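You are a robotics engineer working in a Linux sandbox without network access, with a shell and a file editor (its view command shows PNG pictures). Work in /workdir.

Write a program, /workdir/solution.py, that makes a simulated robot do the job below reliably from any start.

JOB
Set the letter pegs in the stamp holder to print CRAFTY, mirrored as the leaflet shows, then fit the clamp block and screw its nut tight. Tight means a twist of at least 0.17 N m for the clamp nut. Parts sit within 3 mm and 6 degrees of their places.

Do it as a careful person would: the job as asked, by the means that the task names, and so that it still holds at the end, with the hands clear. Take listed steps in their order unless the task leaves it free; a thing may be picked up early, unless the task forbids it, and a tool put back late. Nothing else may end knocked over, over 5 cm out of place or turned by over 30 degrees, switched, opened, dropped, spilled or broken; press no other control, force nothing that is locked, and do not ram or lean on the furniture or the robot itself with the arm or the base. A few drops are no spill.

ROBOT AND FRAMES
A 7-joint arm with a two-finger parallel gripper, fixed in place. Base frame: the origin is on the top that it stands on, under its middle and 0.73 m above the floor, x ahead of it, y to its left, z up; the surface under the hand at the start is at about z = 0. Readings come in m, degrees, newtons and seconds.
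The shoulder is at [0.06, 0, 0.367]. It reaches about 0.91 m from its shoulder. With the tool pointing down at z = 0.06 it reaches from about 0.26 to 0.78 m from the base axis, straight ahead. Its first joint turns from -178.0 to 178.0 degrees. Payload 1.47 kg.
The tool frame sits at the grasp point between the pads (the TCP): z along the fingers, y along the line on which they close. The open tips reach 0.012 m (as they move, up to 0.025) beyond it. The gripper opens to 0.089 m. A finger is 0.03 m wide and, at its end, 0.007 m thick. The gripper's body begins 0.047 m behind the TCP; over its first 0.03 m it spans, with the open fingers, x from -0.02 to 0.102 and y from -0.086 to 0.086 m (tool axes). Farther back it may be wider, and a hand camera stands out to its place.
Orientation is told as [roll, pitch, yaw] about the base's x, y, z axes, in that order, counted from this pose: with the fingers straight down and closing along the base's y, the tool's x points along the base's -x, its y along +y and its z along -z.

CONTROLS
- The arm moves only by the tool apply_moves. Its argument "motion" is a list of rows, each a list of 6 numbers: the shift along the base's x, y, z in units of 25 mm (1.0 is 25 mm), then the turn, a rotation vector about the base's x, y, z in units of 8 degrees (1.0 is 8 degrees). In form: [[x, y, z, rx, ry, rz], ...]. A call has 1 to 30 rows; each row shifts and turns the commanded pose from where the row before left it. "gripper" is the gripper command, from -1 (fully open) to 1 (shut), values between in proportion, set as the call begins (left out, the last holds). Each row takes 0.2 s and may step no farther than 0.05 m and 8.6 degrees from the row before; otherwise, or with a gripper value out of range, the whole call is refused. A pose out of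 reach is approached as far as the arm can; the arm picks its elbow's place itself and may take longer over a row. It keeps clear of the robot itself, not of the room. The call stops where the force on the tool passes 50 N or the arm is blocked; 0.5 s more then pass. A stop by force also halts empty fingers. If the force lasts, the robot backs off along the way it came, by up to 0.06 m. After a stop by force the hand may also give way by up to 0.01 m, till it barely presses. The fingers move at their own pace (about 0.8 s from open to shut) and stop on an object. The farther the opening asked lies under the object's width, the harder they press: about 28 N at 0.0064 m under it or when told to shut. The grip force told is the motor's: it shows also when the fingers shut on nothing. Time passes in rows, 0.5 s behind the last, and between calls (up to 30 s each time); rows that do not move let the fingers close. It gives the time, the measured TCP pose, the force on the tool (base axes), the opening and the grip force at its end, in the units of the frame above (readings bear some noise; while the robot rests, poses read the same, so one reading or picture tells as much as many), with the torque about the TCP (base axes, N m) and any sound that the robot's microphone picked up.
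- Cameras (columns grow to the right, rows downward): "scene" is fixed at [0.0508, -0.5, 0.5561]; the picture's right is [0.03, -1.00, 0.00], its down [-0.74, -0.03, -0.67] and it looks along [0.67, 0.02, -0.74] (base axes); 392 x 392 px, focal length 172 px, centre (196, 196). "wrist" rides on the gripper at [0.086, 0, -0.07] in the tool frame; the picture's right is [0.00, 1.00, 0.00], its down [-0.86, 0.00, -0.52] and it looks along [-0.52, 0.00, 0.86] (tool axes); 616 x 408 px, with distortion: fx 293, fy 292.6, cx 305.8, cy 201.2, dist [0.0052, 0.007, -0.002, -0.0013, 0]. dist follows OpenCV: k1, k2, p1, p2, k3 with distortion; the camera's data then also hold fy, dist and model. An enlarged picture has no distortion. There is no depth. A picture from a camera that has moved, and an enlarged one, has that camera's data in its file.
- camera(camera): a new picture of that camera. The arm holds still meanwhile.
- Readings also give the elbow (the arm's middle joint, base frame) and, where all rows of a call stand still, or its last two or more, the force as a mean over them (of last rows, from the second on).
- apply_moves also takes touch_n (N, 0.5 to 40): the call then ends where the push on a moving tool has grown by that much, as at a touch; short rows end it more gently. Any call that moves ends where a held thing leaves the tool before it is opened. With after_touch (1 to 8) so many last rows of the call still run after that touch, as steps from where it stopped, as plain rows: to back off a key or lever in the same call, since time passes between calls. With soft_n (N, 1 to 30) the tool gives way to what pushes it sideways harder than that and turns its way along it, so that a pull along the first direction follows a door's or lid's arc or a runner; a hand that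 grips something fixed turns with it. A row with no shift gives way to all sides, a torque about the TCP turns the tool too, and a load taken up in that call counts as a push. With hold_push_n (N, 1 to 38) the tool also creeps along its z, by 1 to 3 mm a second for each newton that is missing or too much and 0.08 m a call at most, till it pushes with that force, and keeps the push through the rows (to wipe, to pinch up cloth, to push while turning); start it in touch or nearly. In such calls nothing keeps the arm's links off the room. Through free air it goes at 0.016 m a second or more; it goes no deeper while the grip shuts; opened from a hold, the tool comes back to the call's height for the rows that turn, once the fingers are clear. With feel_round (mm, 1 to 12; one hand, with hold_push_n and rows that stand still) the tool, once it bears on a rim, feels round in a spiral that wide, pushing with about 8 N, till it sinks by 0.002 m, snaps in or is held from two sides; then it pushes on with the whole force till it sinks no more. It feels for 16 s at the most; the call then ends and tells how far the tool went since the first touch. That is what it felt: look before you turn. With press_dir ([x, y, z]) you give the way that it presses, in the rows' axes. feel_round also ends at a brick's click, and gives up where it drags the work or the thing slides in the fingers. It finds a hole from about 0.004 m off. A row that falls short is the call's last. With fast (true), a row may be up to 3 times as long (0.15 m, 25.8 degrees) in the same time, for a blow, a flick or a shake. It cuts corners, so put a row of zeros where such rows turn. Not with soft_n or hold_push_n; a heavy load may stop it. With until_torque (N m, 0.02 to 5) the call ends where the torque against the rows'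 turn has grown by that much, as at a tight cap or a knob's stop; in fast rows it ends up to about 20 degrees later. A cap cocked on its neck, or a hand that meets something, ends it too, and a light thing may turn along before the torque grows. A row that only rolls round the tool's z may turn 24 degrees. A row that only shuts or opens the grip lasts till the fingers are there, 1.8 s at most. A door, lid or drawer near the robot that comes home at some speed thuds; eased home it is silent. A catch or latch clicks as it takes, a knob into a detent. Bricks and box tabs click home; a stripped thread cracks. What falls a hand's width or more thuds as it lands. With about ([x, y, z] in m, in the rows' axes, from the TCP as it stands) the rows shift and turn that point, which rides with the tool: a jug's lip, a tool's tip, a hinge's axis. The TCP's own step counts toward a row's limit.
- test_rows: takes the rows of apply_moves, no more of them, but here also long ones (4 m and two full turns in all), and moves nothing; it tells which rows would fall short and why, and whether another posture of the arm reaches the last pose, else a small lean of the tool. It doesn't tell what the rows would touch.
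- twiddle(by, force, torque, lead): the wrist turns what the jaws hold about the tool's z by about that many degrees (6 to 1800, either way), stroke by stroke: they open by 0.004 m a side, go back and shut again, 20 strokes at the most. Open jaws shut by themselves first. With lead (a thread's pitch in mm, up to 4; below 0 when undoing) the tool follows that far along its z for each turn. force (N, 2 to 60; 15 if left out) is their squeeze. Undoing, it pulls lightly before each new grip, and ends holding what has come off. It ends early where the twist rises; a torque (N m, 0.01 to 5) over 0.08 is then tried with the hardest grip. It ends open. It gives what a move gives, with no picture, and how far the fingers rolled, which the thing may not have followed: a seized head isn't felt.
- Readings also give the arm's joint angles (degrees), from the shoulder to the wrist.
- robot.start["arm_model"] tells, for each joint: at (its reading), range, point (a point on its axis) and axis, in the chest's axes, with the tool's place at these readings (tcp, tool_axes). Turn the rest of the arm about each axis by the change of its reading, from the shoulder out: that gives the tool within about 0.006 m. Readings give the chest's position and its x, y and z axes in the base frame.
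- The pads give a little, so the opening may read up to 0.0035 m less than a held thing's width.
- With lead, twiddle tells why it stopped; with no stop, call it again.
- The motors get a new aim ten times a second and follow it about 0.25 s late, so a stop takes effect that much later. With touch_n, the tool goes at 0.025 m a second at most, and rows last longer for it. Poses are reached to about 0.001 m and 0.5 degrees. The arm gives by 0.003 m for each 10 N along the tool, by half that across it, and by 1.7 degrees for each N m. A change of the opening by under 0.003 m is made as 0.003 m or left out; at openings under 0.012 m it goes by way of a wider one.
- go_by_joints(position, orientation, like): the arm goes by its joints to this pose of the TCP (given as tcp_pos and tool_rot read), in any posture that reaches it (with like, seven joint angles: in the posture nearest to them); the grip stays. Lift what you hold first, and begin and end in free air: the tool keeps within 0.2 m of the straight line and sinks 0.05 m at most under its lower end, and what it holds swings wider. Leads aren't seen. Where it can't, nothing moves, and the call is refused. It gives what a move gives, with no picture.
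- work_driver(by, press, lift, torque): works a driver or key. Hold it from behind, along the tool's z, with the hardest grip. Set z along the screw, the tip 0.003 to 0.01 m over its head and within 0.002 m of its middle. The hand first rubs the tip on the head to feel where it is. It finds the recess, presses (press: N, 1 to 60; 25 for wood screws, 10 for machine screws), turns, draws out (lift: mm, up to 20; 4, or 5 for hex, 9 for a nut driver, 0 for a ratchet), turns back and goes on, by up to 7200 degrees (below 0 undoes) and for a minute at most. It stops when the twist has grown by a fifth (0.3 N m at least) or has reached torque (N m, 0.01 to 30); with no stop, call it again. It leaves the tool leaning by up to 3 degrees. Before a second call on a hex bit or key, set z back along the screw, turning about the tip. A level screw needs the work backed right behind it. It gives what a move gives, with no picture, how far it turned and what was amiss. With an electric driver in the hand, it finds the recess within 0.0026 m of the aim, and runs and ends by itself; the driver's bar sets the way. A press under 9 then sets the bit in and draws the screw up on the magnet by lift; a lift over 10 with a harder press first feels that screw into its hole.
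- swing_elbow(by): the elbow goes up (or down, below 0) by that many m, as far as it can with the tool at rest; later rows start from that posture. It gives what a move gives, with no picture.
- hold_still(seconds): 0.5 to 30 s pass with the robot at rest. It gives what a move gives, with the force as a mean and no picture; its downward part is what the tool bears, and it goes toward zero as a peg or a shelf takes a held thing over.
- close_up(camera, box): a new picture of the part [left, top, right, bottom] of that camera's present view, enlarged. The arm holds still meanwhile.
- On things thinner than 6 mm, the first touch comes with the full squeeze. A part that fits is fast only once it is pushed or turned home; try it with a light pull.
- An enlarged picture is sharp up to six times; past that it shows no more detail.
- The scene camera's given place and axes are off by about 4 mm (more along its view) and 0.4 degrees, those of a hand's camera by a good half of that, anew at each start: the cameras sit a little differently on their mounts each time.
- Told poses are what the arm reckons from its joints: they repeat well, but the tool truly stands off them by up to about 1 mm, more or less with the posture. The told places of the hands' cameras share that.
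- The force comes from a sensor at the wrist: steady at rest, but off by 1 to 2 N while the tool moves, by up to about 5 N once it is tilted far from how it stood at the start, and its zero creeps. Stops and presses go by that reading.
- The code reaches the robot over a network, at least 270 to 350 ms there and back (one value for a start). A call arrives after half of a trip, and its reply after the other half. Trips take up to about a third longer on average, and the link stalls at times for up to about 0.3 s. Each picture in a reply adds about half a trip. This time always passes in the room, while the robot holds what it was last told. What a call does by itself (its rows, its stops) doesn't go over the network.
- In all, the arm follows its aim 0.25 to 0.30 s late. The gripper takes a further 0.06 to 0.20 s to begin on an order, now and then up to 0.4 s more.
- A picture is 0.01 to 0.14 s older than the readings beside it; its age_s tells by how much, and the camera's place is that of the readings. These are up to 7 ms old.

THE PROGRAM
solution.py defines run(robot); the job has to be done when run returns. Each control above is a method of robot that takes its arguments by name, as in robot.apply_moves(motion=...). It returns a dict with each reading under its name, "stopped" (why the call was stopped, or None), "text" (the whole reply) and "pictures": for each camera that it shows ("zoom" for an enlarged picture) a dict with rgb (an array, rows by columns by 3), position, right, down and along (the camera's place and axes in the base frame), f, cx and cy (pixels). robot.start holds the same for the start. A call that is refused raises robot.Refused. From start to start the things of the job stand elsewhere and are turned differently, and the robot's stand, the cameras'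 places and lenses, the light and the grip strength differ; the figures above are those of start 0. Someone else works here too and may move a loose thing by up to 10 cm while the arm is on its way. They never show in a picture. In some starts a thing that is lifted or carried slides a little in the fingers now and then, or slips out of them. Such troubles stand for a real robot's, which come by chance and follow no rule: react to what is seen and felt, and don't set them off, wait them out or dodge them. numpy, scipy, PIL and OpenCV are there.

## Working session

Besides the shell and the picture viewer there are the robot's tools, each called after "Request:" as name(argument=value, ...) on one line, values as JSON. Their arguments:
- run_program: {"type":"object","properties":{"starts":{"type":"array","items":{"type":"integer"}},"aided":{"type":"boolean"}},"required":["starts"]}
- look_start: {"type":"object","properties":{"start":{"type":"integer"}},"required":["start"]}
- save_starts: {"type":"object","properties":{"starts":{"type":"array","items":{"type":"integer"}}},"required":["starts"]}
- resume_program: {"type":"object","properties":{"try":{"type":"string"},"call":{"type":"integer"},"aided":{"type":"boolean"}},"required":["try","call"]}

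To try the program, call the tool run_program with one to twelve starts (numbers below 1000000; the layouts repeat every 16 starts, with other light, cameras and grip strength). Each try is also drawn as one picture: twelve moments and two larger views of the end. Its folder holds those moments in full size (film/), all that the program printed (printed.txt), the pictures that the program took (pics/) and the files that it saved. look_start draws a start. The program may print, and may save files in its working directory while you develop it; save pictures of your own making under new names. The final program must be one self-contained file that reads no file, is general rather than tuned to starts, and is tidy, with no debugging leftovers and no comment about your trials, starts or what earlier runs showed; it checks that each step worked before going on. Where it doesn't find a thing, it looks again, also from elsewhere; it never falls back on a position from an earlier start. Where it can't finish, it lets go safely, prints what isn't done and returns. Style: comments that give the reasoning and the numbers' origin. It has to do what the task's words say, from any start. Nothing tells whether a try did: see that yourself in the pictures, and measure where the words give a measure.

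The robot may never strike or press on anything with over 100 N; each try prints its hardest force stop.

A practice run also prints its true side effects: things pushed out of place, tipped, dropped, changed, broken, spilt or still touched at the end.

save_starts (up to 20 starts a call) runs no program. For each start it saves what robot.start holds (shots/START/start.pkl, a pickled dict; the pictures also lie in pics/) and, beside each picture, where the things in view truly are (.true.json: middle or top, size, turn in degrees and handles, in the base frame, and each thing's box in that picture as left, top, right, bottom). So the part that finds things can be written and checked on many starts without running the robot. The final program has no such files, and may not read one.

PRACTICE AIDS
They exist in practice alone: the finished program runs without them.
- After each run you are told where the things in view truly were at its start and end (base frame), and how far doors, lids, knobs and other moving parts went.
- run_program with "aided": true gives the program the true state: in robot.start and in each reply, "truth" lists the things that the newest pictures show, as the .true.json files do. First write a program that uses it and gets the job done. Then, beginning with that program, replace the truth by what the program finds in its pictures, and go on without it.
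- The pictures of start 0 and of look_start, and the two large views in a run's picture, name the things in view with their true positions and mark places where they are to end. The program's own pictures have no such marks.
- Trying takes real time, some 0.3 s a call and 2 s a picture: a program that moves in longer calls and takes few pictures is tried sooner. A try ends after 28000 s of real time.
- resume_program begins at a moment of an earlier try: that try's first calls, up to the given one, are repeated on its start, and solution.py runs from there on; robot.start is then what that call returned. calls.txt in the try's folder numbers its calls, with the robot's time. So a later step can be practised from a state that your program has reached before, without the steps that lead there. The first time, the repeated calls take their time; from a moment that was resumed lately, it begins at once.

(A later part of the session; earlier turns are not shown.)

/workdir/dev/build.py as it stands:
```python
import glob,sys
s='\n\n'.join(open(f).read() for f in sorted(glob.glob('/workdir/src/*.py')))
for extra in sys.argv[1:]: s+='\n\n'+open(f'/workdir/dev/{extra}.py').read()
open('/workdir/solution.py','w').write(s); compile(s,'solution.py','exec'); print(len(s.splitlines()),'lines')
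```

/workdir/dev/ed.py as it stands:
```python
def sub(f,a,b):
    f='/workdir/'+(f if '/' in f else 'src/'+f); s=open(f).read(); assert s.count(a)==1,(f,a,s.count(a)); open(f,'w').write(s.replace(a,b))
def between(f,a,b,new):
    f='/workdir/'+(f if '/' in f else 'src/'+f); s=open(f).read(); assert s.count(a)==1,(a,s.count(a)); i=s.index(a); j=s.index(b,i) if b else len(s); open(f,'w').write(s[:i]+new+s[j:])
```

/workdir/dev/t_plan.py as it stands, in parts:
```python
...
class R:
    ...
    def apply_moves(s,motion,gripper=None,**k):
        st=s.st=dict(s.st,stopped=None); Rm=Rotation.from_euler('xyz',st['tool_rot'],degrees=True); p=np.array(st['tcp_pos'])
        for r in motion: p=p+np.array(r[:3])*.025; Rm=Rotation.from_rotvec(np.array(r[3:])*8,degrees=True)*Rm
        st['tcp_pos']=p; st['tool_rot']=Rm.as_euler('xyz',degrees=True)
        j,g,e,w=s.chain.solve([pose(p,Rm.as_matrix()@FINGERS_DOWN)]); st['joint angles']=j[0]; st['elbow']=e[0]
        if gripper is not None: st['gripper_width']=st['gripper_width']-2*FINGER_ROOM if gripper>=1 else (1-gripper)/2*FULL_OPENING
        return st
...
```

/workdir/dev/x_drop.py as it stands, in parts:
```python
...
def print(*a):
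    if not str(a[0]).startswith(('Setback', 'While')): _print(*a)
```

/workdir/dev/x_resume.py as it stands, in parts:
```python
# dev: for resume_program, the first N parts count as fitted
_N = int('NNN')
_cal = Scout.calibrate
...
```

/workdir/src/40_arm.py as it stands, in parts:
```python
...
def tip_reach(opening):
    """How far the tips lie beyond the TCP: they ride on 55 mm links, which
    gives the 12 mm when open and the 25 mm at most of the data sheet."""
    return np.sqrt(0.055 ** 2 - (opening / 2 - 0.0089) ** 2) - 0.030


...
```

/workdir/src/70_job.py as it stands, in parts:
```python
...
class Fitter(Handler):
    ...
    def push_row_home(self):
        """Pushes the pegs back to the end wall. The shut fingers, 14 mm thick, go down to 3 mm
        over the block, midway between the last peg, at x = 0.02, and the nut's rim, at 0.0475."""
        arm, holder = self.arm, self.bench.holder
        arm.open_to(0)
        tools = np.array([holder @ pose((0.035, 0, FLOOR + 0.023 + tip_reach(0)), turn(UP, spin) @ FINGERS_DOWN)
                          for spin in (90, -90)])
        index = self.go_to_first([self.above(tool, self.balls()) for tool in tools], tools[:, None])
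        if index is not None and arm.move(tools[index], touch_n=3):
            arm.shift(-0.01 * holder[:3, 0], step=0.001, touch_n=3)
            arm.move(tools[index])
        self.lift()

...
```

```bash
cd /workdir; ls runs/050_start120/film runs/050_start120/pics; grep -n "push_row_home" -A4 runs/050_start120/log.txt; cat dev/spy.py | head -80
```

```text
runs/050_start120/film:
00_459s.png
01_508s.png
02_508s.png
03_563s.png
04_563s.png
05_603s.png
06_603s.png
07_612s.png
08_612s.png
09_647s.png
10_647s.png
11_680s.png

runs/050_start120/pics:
282_zoom.json
282_zoom.png
283_wrist.json
283_wrist.png
285_scene.json
285_scene.png
286_wrist.json
286_wrist.png
289_zoom.json
289_zoom.png
290_zoom.json
290_zoom.png
293_zoom.json
293_zoom.png
294_zoom.json
294_zoom.png
297_zoom.json
297_zoom.png
298_zoom.json
298_zoom.png
302_zoom.json
302_zoom.png
303_zoom.json
303_zoom.png
307_zoom.json
307_zoom.png
311_zoom.json
311_zoom.png
314_zoom.json
314_zoom.png
317_zoom.json
317_zoom.png
320_zoom.json
320_zoom.png
323_zoom.json
323_zoom.png
332_zoom.json
332_zoom.png
335_zoom.json
335_zoom.png
51: 662.2 #38   push_row_home
52- 664.6 #39    . apply_moves {'gripper': 1.0} z0.1696 w0.0000 F [0.44, -0.35, 0.3] q7 121  
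53- 670.0 #43    . apply_moves {'touch_n': 3} z0.0766 w0.0000 F [-0.31, 0.95, 3.87] q7 103 stopped in row 3: touch; the commanded pose now li 
54- 673.7 #47   is_seated peg Y
55- 673.7 #47    ~ seated 0.96 [99. 89.  0. 50. 69.]
# ---- dev only: logs what the program does, and compares with the truth when aided
import pickle, time, traceback
np.set_printoptions(precision=1, suppress=True, linewidth=200)
_NAMES = dict(zip(KINDS, ['red letter peg','white letter peg','orange letter peg','blue letter peg','yellow letter peg','green letter peg','clamp block','clamp nut','pink letter peg','purple letter peg']))
_S = dict(t=0, truth={}, depth=0, log=None, n=0, shots=[], state=[])
def _log(*a):
    _S['log'].write(f"{_S['t']:6.1f} #{_S['n']:<3d} " + ' ' * _S['depth'] + ' '.join(str(x) for x in a) + '\n'); _S['log'].flush()
class _Robot:
    def __init__(s, robot): s._r = robot; s.start = robot.start; s.Refused = robot.Refused
    def __getattr__(s, name):
        def call(**kw):
            _S['n'] += 1
            r = getattr(s._r, name)(**kw)
            _S['t'] = r.get('t', _S['t'])
            if 'truth' in r and r.get('pictures'): _S['truth'] = {t['name']: t for t in r['truth']} if isinstance(r['truth'], list) else r['truth']
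            odd = {k: v for k, v in r.items() if k not in ('t','tcp_pos','tool_rot','force','ft_torque','gripper_width','finger_force','joint angles','elbow','chest position','chest axes','stopped','text','pictures','truth','mean force') and 'joints allow' not in k and 'stops so' not in k}
            if name == 'go_by_joints': _log('!! by joints', r['joint angles'])
            if name == 'close_up': _S['shots'].append(dict(r['pictures']['zoom'], n=_S['n'], truth=_S['truth']))
            if name not in ('test_rows','camera','go_by_joints') and name != 'close_up' and name != 'swing_elbow' and (r['stopped'] or odd or name != 'apply_moves' or len(kw) > 1) and not ('gripper' in kw and kw['gripper'] < 1):
                _log('.', name, {k: (round(v, 3) if isinstance(v, float) else v) for k, v in kw.items() if k != 'motion'}, 'z%.4f w%.4f' % (r['tcp_pos'][2], r['gripper_width']), 'F', r.get('mean force', r['force']), 'q7 %.0f' % r['joint angles'][6], str(r['stopped'] or '').replace('the force on the tool changed by as much as was asked','touch')[:50], str({k: v for k, v in odd.items() if 'stopped' not in k} or '')[:200])
            return r
        return call
def _err(kind, frame):
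    T = _S['truth'].get(_NAMES[kind])
    if not T: return ''
    c = carry(frame, (0, 0, 0.001 if 'peg' in kind.name else -0.0015 * (kind is NUT)))
    return f"err {(c - T['centre']) * 1e3} dyaw {wrap(heading(frame[:3,0]) - T['yaw']):.1f} tilt {angle(frame[:3,2], UP):.0f}/{T.get('tilt')}"
def _wrap(cls, name, after=None):
    inner = getattr(cls, name)
    def outer(self, *a, **k):
        _log(name, *[x.name for x in a if isinstance(x, Kind)]); _S['depth'] += 1
        try:
            r = inner(self, *a, **k)
            if after: after(self, r, *a)
            return r
        except Trouble as t: _log('!!', t); raise
        finally: _S['depth'] -= 1
    setattr(cls, name, outer)
def _after_note(self, found, *a):
    for k, s in found.items():
        if len(a[0]) > 2 or np.linalg.norm(s.pictures[0].pixels(s.frame[:3,3]) - np.array(s.pictures[0].rgb.shape[1::-1]) / 2) < 120 or s.score < .75:
            _log(f'= {k.name} {s.score:.2f} at', within(self.bench.mat, s.frame[:3,3]) * 1e3, _err(k, self.bench.parts[k]))
def _after_cal(self, r):
    T = _S['truth'].get('stamp holder'); h = self.bench.holder
    _log('= mount', self.mount[:3,3] * 1e3, 'holder z %.1f' % (h[2,3] * 1e3), *(((h[:2,3] - T['centre'][:2]) * 1e3, 'dyaw %.2f' % wrap(heading(h[:3,0]) - T['yaw'])) if T else ()))
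def _after_hold(self, r, *a):
    _log('= hold', self.hold[:3,3] * 1e3, 'swivel %.1f' % np.degrees(np.arcsin(self.hold[0,2])), _err(self.held, self.arm.tool @ self.hold))
def _after_seated(self, r, kind, shot):
    T = _S['truth'].get(_NAMES[kind]); H = _S['truth'].get('stamp holder')
    _log('=', r, within(self.bench.seat(kind), self.bench.parts[kind][:3,3]) * 1e3, _err(kind, self.bench.parts[kind]))
def _after_over(self, r, kind, *a):
    _log('=', r[1], 'w %.0f' % (held_width(kind, r[0]) * 1e3), 'hold', r[0][:3,3] * 1e3, 'pitch %.0f' % angle((self.bench.parts[kind] @ np.linalg.inv(r[0]))[:3,2], -UP))
_AFTER = dict(note=_after_note, calibrate=_after_cal, look_at_hold=_after_hold, is_seated=_after_seated, come_over=_after_over)
for _cls in (Scout, Handler, Fitter):
    for _name, _f in list(vars(_cls).items()):
        if callable(_f) and _name not in ('__init__','balls','above','reachable','route','go_to_first','go_to_view','shoot','develop','shot_of','work','lower','room_for','best_first','grasps','check_grip','lift','shots_over','room_for_links','strays','round_nut','lets_go_on','can_hold','confirm','next_step','attempt','links_stay_clear','grasps_in_turn','left_to_do','fitted_boxes','pick_or_neighbour','slide_of','seated_parts') and not _name.startswith('_') and not getattr(_f, 'quiet', 0):
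            _wrap(_cls, _name, _AFTER.get(_name))
_sight_held, _sight_seated = sight_held, sight_seated
def sight_held(*a):
    T = _S['truth'].get(_NAMES[a[1]])
    s = _sight_held(*a); _log('~ held %.2f' % s.score, np.round(s.terms * 100), 'was', a[3][:3,3] * 1e3, 'true', T and within(a[2], T['centre']) * 1e3); _S['state'].append(('held', _S['n'], a[1].name, a[0].camera, a[0].blinds, a[2:], s.frame)); return s
def sight_seated(*a):
    s = _sight_seated(*a); _log('~ seated %.2f' % s.score, np.round(s.terms * 100)); _S['state'].append(('seated', _S['n'], a[1].name, a[0].camera, a[0].blinds, a[2:], s.frame)); return s
_sight_askew = sight_askew
def sight_askew(*a):
    s = _sight_askew(*a); _log('~ askew x%d %s %.2f' % (len(a[0]), a[1].name, s.score), np.round(s.terms * 100), 'at', within(_S['me'].bench.mat, s.frame[:3,3]) * 1e3, _err(a[1], s.frame))
    if len(a[0]) > 1: pickle.dump((a[0], a[1].name, a[2:], s.frame, _S['truth'].get(_NAMES[a[1]])), open('askew%d.pkl' % _S['n'], 'wb')) if 0 else _S['state'].append(('askew', _S['n'], a[1].name, [p.camera for p in a[0]], [p.blinds for p in a[0]], a[2:], s.frame))
    return s
_init = Scout.__init__
def _keep(self, robot): _S['me'] = self; _init(self, robot)
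Scout.__init__ = _keep
_run = run
def run(robot):
    _S['log'] = open('log.txt', 'w'); t0 = time.process_time()
    try: _run(_Robot(robot))
    except Exception: _log(traceback.format_exc()); print(traceback.format_exc()[-700:])
    me = _S['me']
    print('t %.0f cpu %.0f calls %d' % (_S['t'], time.process_time() - t0, _S['n']))
    pickle.dump(dict(shots=[{k: v for k, v in s.items() if k != 'rgb'} for s in _S['shots']], state=_S['state'], mount=me.mount, gains=me.gains, holder=me.bench and me.bench.holder, leaflet=me.bench and me.bench.leaflet), open('spy.pkl', 'wb'))
_Sighting = Sighting
```

```bash
cd /workdir; tail -22 runs/050_start120/calls.txt; cat dev/probe_truth.py; sed -n 1,60p src/25_bench.py
```

```text
271 655.7 s apply_moves
272 656.0 s close_up
273 657.6 s test_rows
274 659.2 s apply_moves
275 659.5 s close_up
276 660.4 s test_rows
277 662.2 s apply_moves
278 662.5 s close_up
279 664.6 s apply_moves
280 664.9 s test_rows
281 666.6 s apply_moves
282 668.0 s swing_elbow
283 670.0 s apply_moves
284 671.7 s apply_moves
285 672.1 s test_rows
286 673.7 s apply_moves
287 674.1 s close_up
288 674.9 s test_rows
289 676.8 s apply_moves
290 677.2 s close_up
291 678.8 s apply_moves
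292 680.3 s apply_moves
def run(robot):
    s = robot.start
    print({k: s[k] for k in s if k in ('tcp_pos', 'tool_rot', 'force', 'gripper_width', 'stopped', 'fingers rolled')})
    r = robot.camera(camera='scene')
    T = r['truth'] if isinstance(r['truth'], list) else list(r['truth'].values())
    print([(t['name'][:9], t['centre'], t.get('tilt')) for t in T if t['name'].split()[0] in ('red', 'green', 'clamp') or 'holder' in t['name']])
# ---------------------------------------------------------------- the mat and the holder
# Their frame has its origin on the table under the middle of both, x toward the
# holder's open end and y toward the leaflet. Sizes were measured in pictures.

MAT_HALF, MAT_TOP = np.array([0.3, 0.13]), 0.006
FLOOR, RAIL_TOP, STUD_TOP, STUD_X = 0.028, 0.040, 0.059, 0.060
LEAFLET_HALF = 0.21
MAT_COLOUR = np.array([0.69, 1.0, 0.98])        # in light that leaves the table grey


def top_lines(corners, height):
    return [((*a, height), (*b, height), UP, UP, False) for a, b in zip(corners, corners[1:])]


def beyond_mat(mat, points):
    """How far points lie outside the mat."""
    return (np.abs(within(mat, points)[..., :2]) - MAT_HALF).max(-1)


# The holder's clearest edges are those of its brass frame and of the pale cleats round it.
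FRAME_LINES = (top_lines([(0.08, 0.0117), (0.08, 0.0147), (-0.08, 0.0147), (-0.08, -0.0147),
                          (0.08, -0.0147), (0.08, -0.0117)], RAIL_TOP)
               + top_lines([(-0.076, -0.009), (-0.076, 0.009)], RAIL_TOP))
CLEAT_LINES = [line for half, x in ((0.00965, -0.08035), (0.0063, 0), (0.00965, 0.08035))
               for line in top_lines(rectangle(half, 0.0263, x)[[0, 1, 2, 3, 0]], 0.014)]
MAT_EDGES = Edges(top_lines([-MAT_HALF, *rectangle(*MAT_HALF)[::-1]], MAT_TOP), 0.01, sided=True)
FRAME_EDGES = Edges(FRAME_LINES, 0.002, sided=True)
HOLDER_EDGES = Edges(FRAME_LINES + CLEAT_LINES, 0.002, sided=True)
HOLDER_BOXES = [slab((-0.082, 0.082), (-0.018, 0.018), (0, FLOOR)),
                slab((-0.08, 0.08), (0.0104, 0.0147), (FLOOR, RAIL_TOP)),
                slab((-0.08, 0.08), (-0.0147, -0.0104), (FLOOR, RAIL_TOP)),
                slab((-0.08, -0.076), (-0.0104, 0.0104), (FLOOR, RAIL_TOP))]


def mat_likeness(rgb):
    """1 for the mat's blue-green, 0 for the warm colours of the room."""
    red, green, blue = np.log(np.moveaxis(rgb, -1, 0) + 5)
    return ramp(green - red, 0.08, 0.18) * ramp(green - blue, -0.15, -0.05)


def search_mat(pictures, step=0.008):
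    """The place where a mat-sized patch of the table is greenest against its
    border, and the share of that patch which is seen to be green."""
    axis = np.arange(-1.0, 1.0, step)
    grid = np.stack([*np.meshgrid(axis, axis), np.full((len(axis),) * 2, MAT_TOP)], -1)
    green = np.float32(np.max([p.shows(grid) * mat_likeness(sample(p.rgb, p.pixels(grid)))
                               for p in pictures], 0))
    size, found = np.round(MAT_HALF / step).astype(int) * 2 + 1, []
    for yaw in range(0, 180, 2):
        turned = sample(green, (carry(flat_pose(0, 0, 0, yaw), grid)[..., :2] - axis[0]) / step)
        inside, wider = (cv2.boxFilter(turned, -1, tuple(map(int, each)), normalize=False)
                         for each in (size, size + 8))
        score = cv2.GaussianBlur(2 * inside - wider, (0, 0), 1)
        best = np.unravel_index(score.argmax(), score.shape)
        found.append((score[best] / size.prod(), yaw, grid[best] * (1, 1, 0)))
    share, yaw, place = max(found, key=lambda each: each[0])
    # The leaflet faces the robot from beyond the mat.
    return flat_pose(0, 0, 0, yaw) @ flat_pose(*place, 180 * (place[1] < 0)), share
```

```bash
cd /workdir; cat > solution.py <<'E'
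import numpy as np
def run(robot):
    s = robot.start
    print({k: s[k] for k in s if k in ('tcp_pos', 'tool_rot', 'force')})
    z = s['tcp_pos'][2]
    r = robot.apply_moves(motion=[[0,0,(0.092-z)/0.025/3,0,0,0]]*3+[[0]*6]*3)
    for i in range(8):
        r = robot.apply_moves(motion=[[0,0,-0.002/0.025,0,0,0]]+[[0]*6]*3)
        f = r.get('mean force', r['force'])
        print(np.round(r['tcp_pos'],4), f, r['ft_torque'])
        if abs(f[2]) > 6: break
    r = robot.camera(camera='wrist')
    r = robot.close_up(camera='wrist', box=[206,180,406,312])
    T = r['truth'] if isinstance(r['truth'], list) else list(r['truth'].values())
    print([(t['name'][:9], t['centre'], t.get('yaw')) for t in T if t['name'].split()[0] in ('red', 'green', 'clamp') or 'holder' in t['name']])
    robot.camera(camera='scene')
E
```

```text
(no output)
```

Request:
resume_program(try="050_start120", call=282, aided=true)

```text
start 120: the program ran to its end; ended at 685 s after 12 calls; force stops 0; side effects: st nut is still touched; picture: runs/051_start120/film.png
truly, at the start (base frame, m): white letter peg middle [0.289, -0.08, 0.024], turned -32.0 degrees; orange letter peg middle [0.18, -0.357, 0.024], turned -4.0 degrees; blue letter peg middle [0.408, -0.343, 0.024], turned -117.0 degrees; yellow letter peg middle [0.348, -0.412, 0.024], turned 34.0 degrees; green letter peg middle [0.13, -0.315, 0.008], turned -46.0 degrees; clamp block middle [0.305, -0.18, 0.016], turned 105.0 degrees; clamp nut middle [0.279, -0.664, 0.006], turned 23.0 degrees; pink letter peg middle [0.21, -0.445, 0.024], turned -90.0 degrees; stamp holder middle [0.28, -0.305, 0.033], turned -90.0 degrees; stamp project board middle [0.28, -0.305, 0.007], turned -90.0 degrees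; stamp leaflet middle [0.55, -0.232, 0.133], turned -92.0 degrees; purple letter peg middle [0.35, -0.075, 0.024], turned 0.0 degrees
truly, at the end (base frame, m): red letter peg middle [0.279, -0.24, 0.046], turned -90.0 degrees; white letter peg middle [0.279, -0.256, 0.046], turned -90.0 degrees; orange letter peg middle [0.279, -0.272, 0.046], turned -90.0 degrees; blue letter peg middle [0.279, -0.288, 0.046], turned -90.0 degrees; yellow letter peg middle [0.279, -0.304, 0.046], turned -90.0 degrees; green letter peg middle [0.279, -0.319, 0.046], turned -90.0 degrees; clamp block middle [0.279, -0.352, 0.038], turned -90.0 degrees; clamp nut middle [0.28, -0.365, 0.054], turned 127.0 degrees; stamp holder middle [0.28, -0.305, 0.033], turned -90.0 degrees; stamp project board middle [0.28, -0.305, 0.007], turned -90.0 degrees; pink letter peg middle [0.21, -0.445, 0.024], turned -90.0 degrees; purple letter peg middle [0.35, -0.075, 0.024], turned 0.0 degrees; stamp leaflet middle [0.55, -0.232, 0.133], turned -92.0 degrees; sample on an easel middle [0.56, -0.677, 0.119], turned -102.0 degrees
{'tcp_pos': [0.2811, -0.3404, 0.0974], 'tool_rot': [-0.2, 0.1, -0.2], 'force': [0.4, -0.2, 0.3]}
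[ 0.2808 -0.3407  0.0896] [0.32, -0.59, 0.41] [0.08, 0.05, -0.01]
[ 0.2808 -0.3405  0.0876] [0.27, -0.62, 0.2] [0.1, 0.04, -0.01]
[ 0.2807 -0.3406  0.0856] [0.32, -0.49, 0.26] [0.08, 0.05, -0.01]
[ 0.2809 -0.3406  0.0837] [0.33, -0.55, 0.47] [0.09, 0.05, -0.01]
[ 0.2807 -0.3407  0.0817] [0.35, -0.7, 0.44] [0.11, 0.06, 0.0]
[ 0.2807 -0.3407  0.0802] [0.25, -0.37, 0.34] [0.07, 0.04, 0.0]
[ 0.2809 -0.3403  0.0781] [0.2, -0.24, 0.44] [0.04, 0.03, 0.0]
[ 0.281  -0.3407  0.0764] [0.1, -0.04, 2.54] [0.04, 0.05, 0.0]
[('red lette', [0.279, -0.24, 0.046], -90.0), ('green let', [0.279, -0.319, 0.046], -90.0), ('clamp blo', [0.279, -0.352, 0.038], -90.0), ('clamp nut', [0.28, -0.365, 0.054], 127.0), ('stamp hol', [0.28, -0.305, 0.033], -90.0)]
```

```bash
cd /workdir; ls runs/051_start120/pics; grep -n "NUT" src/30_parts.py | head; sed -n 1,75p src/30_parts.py
```

```text
336_wrist.json
336_wrist.png
337_zoom.json
337_zoom.png
338_scene.json
338_scene.png
96:NUT = Kind("clamp nut", circle(0.0125), 0.0045, [(42, 9, 0.5, 1), (70, 18, 0.5, 1)], holes(0, -0.0075, 0.0045),
98:ORDER = [*PEGS, BLOCK, NUT]
106:    seen = facing & picture.shows(carry(frame, HUB_EDGES.points), [(frame, NUT.half)])
116:    eye, total = within(frame, picture.eye), hub_contrast(picture, frame) if kind is NUT else 0.0
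121:        if len(marks) and (kind is not NUT or side * frame[2, 2] > 0.5):
# ---------------------------------------------------------------- the parts

def arc_stroke():
    angles = np.radians(np.linspace(-132, 132, 12))
    return np.c_[-0.7 + 5.2 * np.cos(angles), 6.4 * np.sin(angles)]


# The raised, mirrored letters as strokes (mm), seen from above with their tops toward +y.
STEM = [(4.5, -6.5), (4.5, 6.5)]
BOWL = [(4.5, 6.5), (-2, 6.5), (-4.4, 3.2), (-2, 0), (4.5, 0)]
BARS = [[(4.5, 6.5), (-4.5, 6.5)], [(4.5, 0), (-2.9, 0)]]
STROKES = {
    "C": [arc_stroke()],
    "R": [STEM, BOWL, [(0.2, 0), (-4.5, -6.4)]],
    "A": [[(-4.5, -6.5), (0, 6.5), (4.5, -6.5)], [(-2.9, -2.2), (2.9, -2.2)]],
    "F": [STEM, *BARS],
    "T": [BARS[0], [(0, 6.5), (0, -6.4)]],
    "Y": [[(-4.5, 6.5), (0, 0.3), (4.5, 6.5)], [(0, 0.3), (0, -6.4)]],
    "P": [STEM, BOWL],
    "E": [STEM, *BARS, [(4.5, -6.5), (-4.5, -6.5)]]}
HOLE_X = 0.013      # the block's hole, from the block's middle


class Kind:
    """What one part looks like. Its own z is up when it sits in the holder.

    colours are (hue, hue tolerance, least saturation, most saturation); marks are
    dark points (letter or holes) on the top and the underside; twins are the turns
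    that leave its outline the same, and rests the ways in which it can lie; the
    relief (edge lines) is what stands out from its body on one end."""

    def __init__(self, name, section, half_height, colours, marks, twins, rests, relief=()):
        self.name, self.colours, self.marks, self.twins, self.rests = name, colours, marks, twins, rests
        self.is_round = len(section) > 4
        self.half = np.r_[section.max(0), half_height]
        # Rounded edges put the outline 0.2 mm inside the box.
        body = prism(section - 0.0002 * np.sign(section), 0.0002 - half_height, half_height - 0.0002)
        self.edges, self.sparse_edges = Edges(body, 0.002), Edges(body, 0.005)
        self.all_edges = Edges([*body, *relief], 0.002)
        self.hull = np.vstack([Edges(prism(section, -half_height, half_height), 0.002).points, self.all_edges.points])
        self.box = slab(*zip(self.hull.min(0), self.hull.max(0)))
        ends = self.hull[:, 2].min(), self.hull[:, 2].max()
        self.corners = np.array([(*point, z) for z in ends for point in section])
        self.relief_side = np.sign(self.box[0][2, 3])
        # The skin: points on the faces, 2 mm in from the edges, with their normals.
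        rim = self.sparse_edges
        self.skin = np.vstack([(rim.points - 0.002 * way)[~rim.is_round] for way in (rim.right, rim.left)])
        self.normals = np.vstack([way[~rim.is_round] for way in (rim.left, rim.right)])

    def likeness(self, rgb):
        hsv = cv2.cvtColor(np.float32(rgb).reshape(-1, 1, 3), cv2.COLOR_RGB2HSV).reshape(rgb.shape)
        match = np.max([ramp(np.abs(wrap(hsv[..., 0] - hue)), 1.6 * tolerance, tolerance)
                        * ramp(hsv[..., 1], least - 0.1, least) * ramp(hsv[..., 1], most + 0.1, most)
                        for hue, tolerance, least, most in self.colours], 0)
        # Brass and pale wood lose their colour where they are overexposed; yellow only pales.
        glare = ramp(rgb[..., 1], 205, 230) * (30 < self.colours[0][0] < 50)
        return np.maximum(match, 0.8 * glare * (ramp(hsv[..., 1], 0.18, 0.28) if self in PEGS else 1))

    def depth_below(self, axes):
        """How far the part reaches below its middle when it is turned so."""
        return -(self.hull @ axes[2]).min()


def peg(letter, colour):
    """A peg of 16 x 20 x 34 mm with its letter, 2.7 mm wide and 2 mm high, on top."""
    pieces = []
    for stroke in STROKES[letter]:
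        for a, b in zip(stroke, stroke[1:]):
            points = np.linspace((*a, 19), (*b, 19), 1 + round(np.linalg.norm(np.subtract(a, b)) / 1.5)) / 1000
            pieces += zip(points, points[1:])
    marks, relief = np.mean(pieces, 1), []
    for a, b in pieces + [piece[::-1] for piece in pieces]:
        out = unit(np.cross(b - a, UP))
        a, b = a + 0.00135 * out, b + 0.00135 * out
        if np.linalg.norm(marks - (a + b) / 2, axis=1).min() > 0.0013:
```

View /workdir/runs/051_start120/film.png

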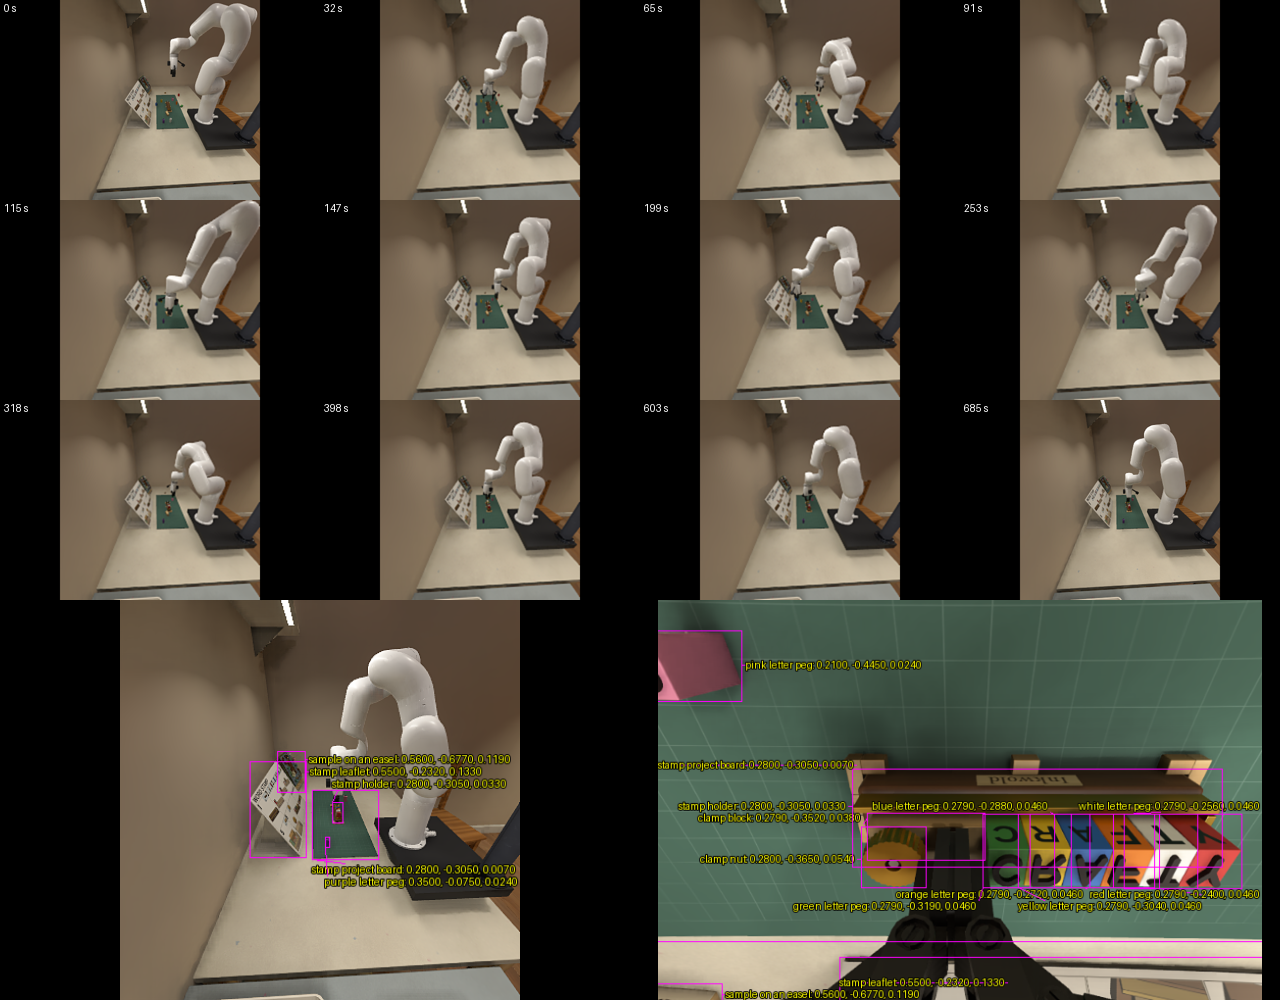

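View /workdir/runs/051_start120/pics/337_zoom.png

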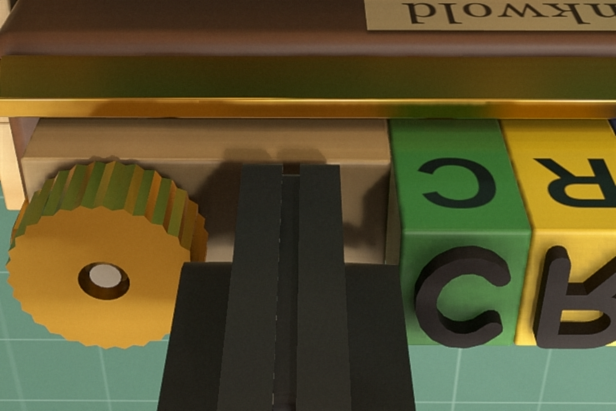

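```bash
cd /workdir; cat > solution.py <<'E'
import numpy as np
def run(robot):
    s = robot.start
    z = s['tcp_pos'][2]
    def show():
        r = robot.close_up(camera='wrist', box=[156,150,456,348])
        T = r['truth'] if isinstance(r['truth'], list) else list(r['truth'].values())
        print([(t['name'][:3], t['centre'][1], t.get('tilt')) for t in T if t['name'].split()[0] in ('red', 'green', 'clamp', 'blue') or 'holder' in t['name']])
    def go(d, n=1):
        r = robot.apply_moves(motion=[[*(np.array(d)/0.025/n),0,0,0]]*n+[[0]*6]*3)
        f = r.get('mean force', r['force'])
        print(np.round(r['tcp_pos'],4), f, r['ft_torque'])
        return f
    go([0,0,0.0825-z],3)
    for i in range(6):      # toward the nut
        if abs(go([0,-0.001,0])[1]) > 2.5: break
    go([0,0.001*(i+1),0])
    for i in range(12):
        if abs(go([0,0.001,0])[1]) > 3: break
        if i % 3 == 2: show()
    show()
    go([0,-0.001*(i+1),0],5)
    go([0,0,0.05],2)
    show()
E
```

```text
(no output)
```

Request:
resume_program(try="050_start120", call=282, aided=true)

```text
start 120: the program ran to its end; ended at 709 s after 28 calls; force stops 0; side effects: none; picture: runs/052_start120/film.png
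truly, at the start (base frame, m): white letter peg middle [0.289, -0.08, 0.024], turned -32.0 degrees; orange letter peg middle [0.18, -0.357, 0.024], turned -4.0 degrees; blue letter peg middle [0.408, -0.343, 0.024], turned -117.0 degrees; yellow letter peg middle [0.348, -0.412, 0.024], turned 34.0 degrees; green letter peg middle [0.13, -0.315, 0.008], turned -46.0 degrees; clamp block middle [0.305, -0.18, 0.016], turned 105.0 degrees; clamp nut middle [0.279, -0.664, 0.006], turned 23.0 degrees; pink letter peg middle [0.21, -0.445, 0.024], turned -90.0 degrees; stamp holder middle [0.28, -0.305, 0.033], turned -90.0 degrees; stamp project board middle [0.28, -0.305, 0.007], turned -90.0 degrees; stamp leaflet middle [0.55, -0.232, 0.133], turned -92.0 degrees; purple letter peg middle [0.35, -0.075, 0.024], turned 0.0 degrees
truly, at the end (base frame, m): red letter peg middle [0.279, -0.237, 0.046], turned -90.0 degrees; white letter peg middle [0.279, -0.253, 0.046], turned -90.0 degrees; orange letter peg middle [0.279, -0.269, 0.046], turned -90.0 degrees; blue letter peg middle [0.279, -0.285, 0.046], turned -90.0 degrees; yellow letter peg middle [0.279, -0.301, 0.046], turned -90.0 degrees; green letter peg middle [0.279, -0.316, 0.046], turned -90.0 degrees; clamp block middle [0.279, -0.353, 0.038], turned -90.0 degrees; clamp nut middle [0.28, -0.365, 0.054], turned 127.0 degrees; stamp holder middle [0.28, -0.305, 0.033], turned -90.0 degrees; stamp project board middle [0.28, -0.305, 0.007], turned -90.0 degrees; pink letter peg middle [0.21, -0.445, 0.024], turned -90.0 degrees; stamp leaflet middle [0.55, -0.232, 0.133], turned -92.0 degrees; purple letter peg middle [0.35, -0.075, 0.024], turned 0.0 degrees; sample on an easel middle [0.56,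 -0.677, 0.119], turned -102.0 degrees
[ 0.2805 -0.341   0.0822] [0.37, -0.45, 0.35] [0.08, 0.06, -0.01]
[ 0.2806 -0.342   0.0822] [0.34, -0.49, 0.32] [0.06, 0.05, -0.01]
[ 0.2806 -0.3428  0.0821] [0.24, -0.48, 0.26] [0.08, 0.04, -0.01]
[ 0.2804 -0.344   0.0821] [0.37, -0.39, 0.19] [0.07, 0.06, -0.01]
[ 0.2806 -0.3449  0.0822] [0.36, -0.42, 0.35] [0.07, 0.06, -0.01]
[ 0.2804 -0.346   0.082 ] [0.49, -0.44, 0.26] [0.09, 0.1, 0.0]
[ 0.28   -0.3465  0.0823] [0.59, 0.69, 0.63] [0.11, 0.07, 0.0]
[ 0.2805 -0.3412  0.0823] [0.28, -0.3, 0.37] [0.06, 0.04, 0.0]
[ 0.2804 -0.3403  0.0823] [0.28, -0.42, 0.35] [0.07, 0.04, -0.01]
[ 0.2804 -0.3389  0.0822] [0.14, -0.52, 0.31] [0.08, 0.02, -0.01]
[ 0.2806 -0.3382  0.0823] [0.34, -0.51, 0.2] [0.08, 0.06, -0.01]
[('red', -0.241, 0), ('blu', -0.288, 0), ('gre', -0.32, 0), ('cla', -0.353, 0), ('cla', -0.365, 0), ('sta', -0.305, 0)]
[ 0.2807 -0.337   0.0824] [0.41, -0.46, 0.28] [0.07, 0.06, 0.0]
[ 0.2806 -0.3361  0.0821] [0.46, -0.45, 0.1] [0.07, 0.08, -0.01]
[ 0.2807 -0.335   0.0822] [0.38, -0.49, 0.22] [0.08, 0.06, -0.01]
[('red', -0.241, 0), ('blu', -0.288, 0), ('gre', -0.32, 0), ('cla', -0.353, 0), ('cla', -0.365, 0), ('sta', -0.305, 0)]
[ 0.2808 -0.334   0.0822] [0.32, -0.81, 0.2] [0.09, 0.04, -0.01]
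[ 0.2809 -0.3332  0.082 ] [0.53, -0.66, 0.08] [0.07, 0.09, -0.01]
[ 0.2808 -0.3321  0.0819] [0.62, -0.63, 0.04] [0.08, 0.09, -0.01]
[('red', -0.239, 1), ('blu', -0.286, 1), ('gre', -0.318, 1), ('cla', -0.353, 0), ('cla', -0.365, 0), ('sta', -0.305, 0)]
[ 0.281  -0.3309  0.082 ] [0.29, -0.64, 0.08] [0.08, 0.05, 0.0]
[ 0.2809 -0.3302  0.0821] [0.27, -0.92, 0.08] [0.08, 0.04, 0.0]
[ 0.281  -0.3293  0.0822] [0.28, -1.67, 0.4] [0.04, 0.03, -0.01]
[('red', -0.237, 2), ('blu', -0.284, 2), ('gre', -0.315, 2), ('cla', -0.353, 0), ('cla', -0.365, 0), ('sta', -0.305, 0)]
[('red', -0.237, 2), ('blu', -0.284, 2), ('gre', -0.315, 2), ('cla', -0.353, 0), ('cla', -0.365, 0), ('sta', -0.305, 0)]
[ 0.2809 -0.341   0.0822] [0.51, -0.21, 0.27] [0.02, 0.07, -0.01]
[ 0.2807 -0.3409  0.1318] [0.39, -0.13, 0.47] [0.02, 0.08, -0.01]
[('red', -0.237, 0), ('blu', -0.285, 0), ('gre', -0.316, 0), ('cla', -0.353, 0), ('cla', -0.365, 0), ('sta', -0.305, 0)]
```

```bash
cd /workdir; python - <<'E'
exec(open('/workdir/dev/ed.py').read())
sub('70_job.py','''        """Pushes the pegs back to the end wall. The shut fingers, 14 mm thick, go down to 3 mm
        over the block, midway between the last peg, at x = 0.02, and the nut's rim, at 0.0475."""''',
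'''        """Pushes the pegs back to the end wall. The shut tips, 14 mm thick, go down midway between
        the last peg, at x = 0.02, and the nut's rim, at 0.0475. The fingers are thicker farther up,
        so they dip only 6 mm below the pegs' tops; a push of 10 mm then ends with the row home."""''')
sub('70_job.py','FLOOR + 0.023 + tip_reach(0)','FLOOR + 0.029 + tip_reach(0)')
E
python dev/build.py spy x_resume x_row; sed -i "s/int('NNN')/8/" solution.py; cp -r src backup/src_$(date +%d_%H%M)
```

```text
2224 lines
```

Request:
resume_program(try="046_start120", call=238, aided=true)

```text
start 120: the program ran to its end; ended at 681 s after 52 calls; force stops 0; side effects: none; picture: runs/053_start120/film.png
truly, at the start (base frame, m): white letter peg middle [0.289, -0.08, 0.024], turned -32.0 degrees; orange letter peg middle [0.18, -0.357, 0.024], turned -4.0 degrees; blue letter peg middle [0.408, -0.343, 0.024], turned -117.0 degrees; yellow letter peg middle [0.348, -0.412, 0.024], turned 34.0 degrees; green letter peg middle [0.13, -0.315, 0.008], turned -46.0 degrees; clamp block middle [0.305, -0.18, 0.016], turned 105.0 degrees; clamp nut middle [0.279, -0.664, 0.006], turned 23.0 degrees; pink letter peg middle [0.21, -0.445, 0.024], turned -90.0 degrees; stamp holder middle [0.28, -0.305, 0.033], turned -90.0 degrees; stamp project board middle [0.28, -0.305, 0.007], turned -90.0 degrees; stamp leaflet middle [0.55, -0.232, 0.133], turned -92.0 degrees; purple letter peg middle [0.35, -0.075, 0.024], turned 0.0 degrees
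truly, at the end (base frame, m): red letter peg middle [0.279, -0.238, 0.046], turned -90.0 degrees; white letter peg middle [0.279, -0.254, 0.046], turned -90.0 degrees; orange letter peg middle [0.279, -0.27, 0.046], turned -90.0 degrees; blue letter peg middle [0.279, -0.286, 0.046], turned -90.0 degrees; yellow letter peg middle [0.279, -0.302, 0.046], turned -90.0 degrees; green letter peg middle [0.279, -0.317, 0.046], turned -90.0 degrees; clamp block middle [0.279, -0.352, 0.038], turned -90.0 degrees; clamp nut middle [0.28, -0.365, 0.054], turned 127.0 degrees; stamp holder middle [0.28, -0.305, 0.033], turned -90.0 degrees; stamp project board middle [0.28, -0.305, 0.007], turned -90.0 degrees; pink letter peg middle [0.21, -0.445, 0.024], turned -90.0 degrees; stamp leaflet middle [0.55, -0.232, 0.133], turned -92.0 degrees; purple letter peg middle [0.35, -0.075, 0.024], turned 0.0 degrees; sample on an easel middle [0.56, -0.677, 0.119], turned -102.0 degrees
fitted 8 [np.float64(1.7), np.float64(1.3), np.float64(1.0), np.float64(-0.0), np.float64(0.5), np.float64(0.4)]
The stamp is set and its nut is tight.
t 680 cpu 5 calls 50
```

```bash
cd /workdir; python dev/build.py spy x_off
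```

```text
2213 lines
```

Request:
run_program(starts=[120,0,26], aided=true)

```text
start 120: the program ran to its end; ended at 966 s after 420 calls; force stops 0; side effects: none; picture: runs/054_start120/film.png
truly, at the start (base frame, m): white letter peg middle [0.289, -0.08, 0.024], turned -32.0 degrees; orange letter peg middle [0.18, -0.357, 0.024], turned -4.0 degrees; blue letter peg middle [0.408, -0.343, 0.024], turned -117.0 degrees; yellow letter peg middle [0.348, -0.412, 0.024], turned 34.0 degrees; green letter peg middle [0.13, -0.315, 0.008], turned -46.0 degrees; clamp block middle [0.305, -0.18, 0.016], turned 105.0 degrees; clamp nut middle [0.279, -0.664, 0.006], turned 23.0 degrees; pink letter peg middle [0.21, -0.445, 0.024], turned -90.0 degrees; stamp holder middle [0.28, -0.305, 0.033], turned -90.0 degrees; stamp project board middle [0.28, -0.305, 0.007], turned -90.0 degrees; stamp leaflet middle [0.55, -0.232, 0.133], turned -92.0 degrees; purple letter peg middle [0.35, -0.075, 0.024], turned 0.0 degrees
truly, at the end (base frame, m): red letter peg middle [0.28, -0.236, 0.046], turned -89.0 degrees; white letter peg middle [0.28, -0.252, 0.046], turned -90.0 degrees; orange letter peg middle [0.28, -0.268, 0.046], turned -90.0 degrees; blue letter peg middle [0.28, -0.284, 0.046], turned -90.0 degrees; yellow letter peg middle [0.281, -0.3, 0.046], turned -90.0 degrees; green letter peg middle [0.281, -0.316, 0.046], turned -90.0 degrees; clamp block middle [0.28, -0.351, 0.038], turned -90.0 degrees; clamp nut middle [0.281, -0.364, 0.054], turned -94.0 degrees; purple letter peg middle [0.35, -0.075, 0.024], turned 0.0 degrees; stamp leaflet middle [0.55, -0.232, 0.133], turned -92.0 degrees; stamp holder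 middle [0.28, -0.304, 0.033], turned -90.0 degrees; stamp project board middle [0.28, -0.305, 0.007], turned -90.0 degrees
Setback: clamp nut is not between the fingers.
The stamp is set and its nut is tight.
t 965 cpu 62 calls 420

start 0: the program ran to its end; ended at 603 s after 247 calls; force stops 0; side effects: none; picture: runs/054_start0/film.png
truly, at the start (base frame, m): red letter peg middle [0.423, -0.393, 0.024], turned 19.0 degrees; white letter peg middle [0.474, -0.45, 0.018], turned 168.0 degrees; orange letter peg middle [0.262, -0.421, 0.024], turned 118.0 degrees; blue letter peg middle [0.286, -0.466, 0.024], turned -115.0 degrees; yellow letter peg middle [0.167, -0.508, 0.018], turned 116.0 degrees; green letter peg middle [0.27, -0.211, 0.024], turned -82.0 degrees; clamp block middle [0.266, -0.299, 0.016], turned -130.0 degrees; clamp nut middle [0.155, -0.642, 0.006], turned -39.0 degrees; stamp holder middle [0.33, -0.455, 0.033], turned -90.0 degrees; stamp project board middle [0.33, -0.455, 0.007], turned -90.0 degrees; purple letter peg middle [0.4, -0.225, 0.024], turned 0.0 degrees; stamp leaflet middle [0.624, -0.459, 0.133], turned -90.0 degrees; pink letter peg middle [0.26, -0.595, 0.024], turned -90.0 degrees
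truly, at the end (base frame, m): red letter peg middle [0.33, -0.386, 0.046], turned -90.0 degrees; white letter peg middle [0.33, -0.402, 0.046], turned -90.0 degrees; orange letter peg middle [0.33, -0.418, 0.046], turned -90.0 degrees; blue letter peg middle [0.33, -0.434, 0.046], turned -90.0 degrees; yellow letter peg middle [0.331, -0.45, 0.046], turned -90.0 degrees; green letter peg middle [0.331, -0.466, 0.046], turned -91.0 degrees; clamp block middle [0.33, -0.501, 0.038], turned -90.0 degrees; clamp nut middle [0.331, -0.514, 0.054], turned -171.0 degrees; stamp holder middle [0.33, -0.454, 0.033], turned -90.0 degrees; stamp project board middle [0.33, -0.455, 0.007], turned -90.0 degrees; pink letter peg middle [0.26, -0.595, 0.024], turned -90.0 degrees; purple letter peg middle [0.4, -0.225, 0.024], turned 0.0 degrees; stamp leaflet middle [0.624, -0.459, 0.133], turned -90.0 degrees
The stamp is set and its nut is tight.
t 603 cpu 24 calls 247

start 26: the program ran to its end; ended at 665 s after 283 calls; force stops 0; side effects: none; picture: runs/054_start26/film.png
truly, at the start (base frame, m): red letter peg middle [0.382, -0.244, 0.024], turned 116.0 degrees; white letter peg middle [0.441, -0.325, 0.024], turned 63.0 degrees; orange letter peg middle [0.372, -0.503, 0.024], turned 93.0 degrees; blue letter peg middle [0.263, -0.168, 0.024], turned -172.0 degrees; yellow letter peg middle [0.293, -0.674, 0.018], turned 47.0 degrees; green letter peg middle [0.276, -0.3, 0.024], turned 70.0 degrees; clamp block middle [0.306, -0.143, 0.016], turned -84.0 degrees; clamp nut middle [0.295, -0.589, 0.012], turned 178.0 degrees; pink letter peg middle [0.26, -0.445, 0.024], turned -90.0 degrees; stamp holder middle [0.33, -0.305, 0.033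], turned -90.0 degrees; stamp project board middle [0.33, -0.305, 0.007], turned -90.0 degrees; purple letter peg middle [0.4, -0.075, 0.024], turned 0.0 degrees; stamp leaflet middle [0.618, -0.232, 0.133], turned -89.0 degrees
truly, at the end (base frame, m): red letter peg middle [0.33, -0.237, 0.046], turned -90.0 degrees; white letter peg middle [0.329, -0.253, 0.046], turned -90.0 degrees; orange letter peg middle [0.329, -0.268, 0.046], turned -90.0 degrees; blue letter peg middle [0.33, -0.284, 0.046], turned -90.0 degrees; yellow letter peg middle [0.33, -0.3, 0.046], turned -90.0 degrees; green letter peg middle [0.33, -0.318, 0.046], turned -90.0 degrees; clamp block middle [0.33, -0.351, 0.038], turned -90.0 degrees; clamp nut middle [0.33, -0.365, 0.054], turned -58.0 degrees; stamp holder middle [0.33, -0.305, 0.033], turned -90.0 degrees; stamp project board middle [0.33, -0.305, 0.007], turned -90.0 degrees; pink letter peg middle [0.26, -0.445, 0.024], turned -90.0 degrees; purple letter peg middle [0.4, -0.075, 0.024], turned 0.0 degrees; stamp leaflet middle [0.618, -0.232, 0.133], turned -89.0 degrees
The stamp is set and its nut is tight.
t 664 cpu 24 calls 283
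```

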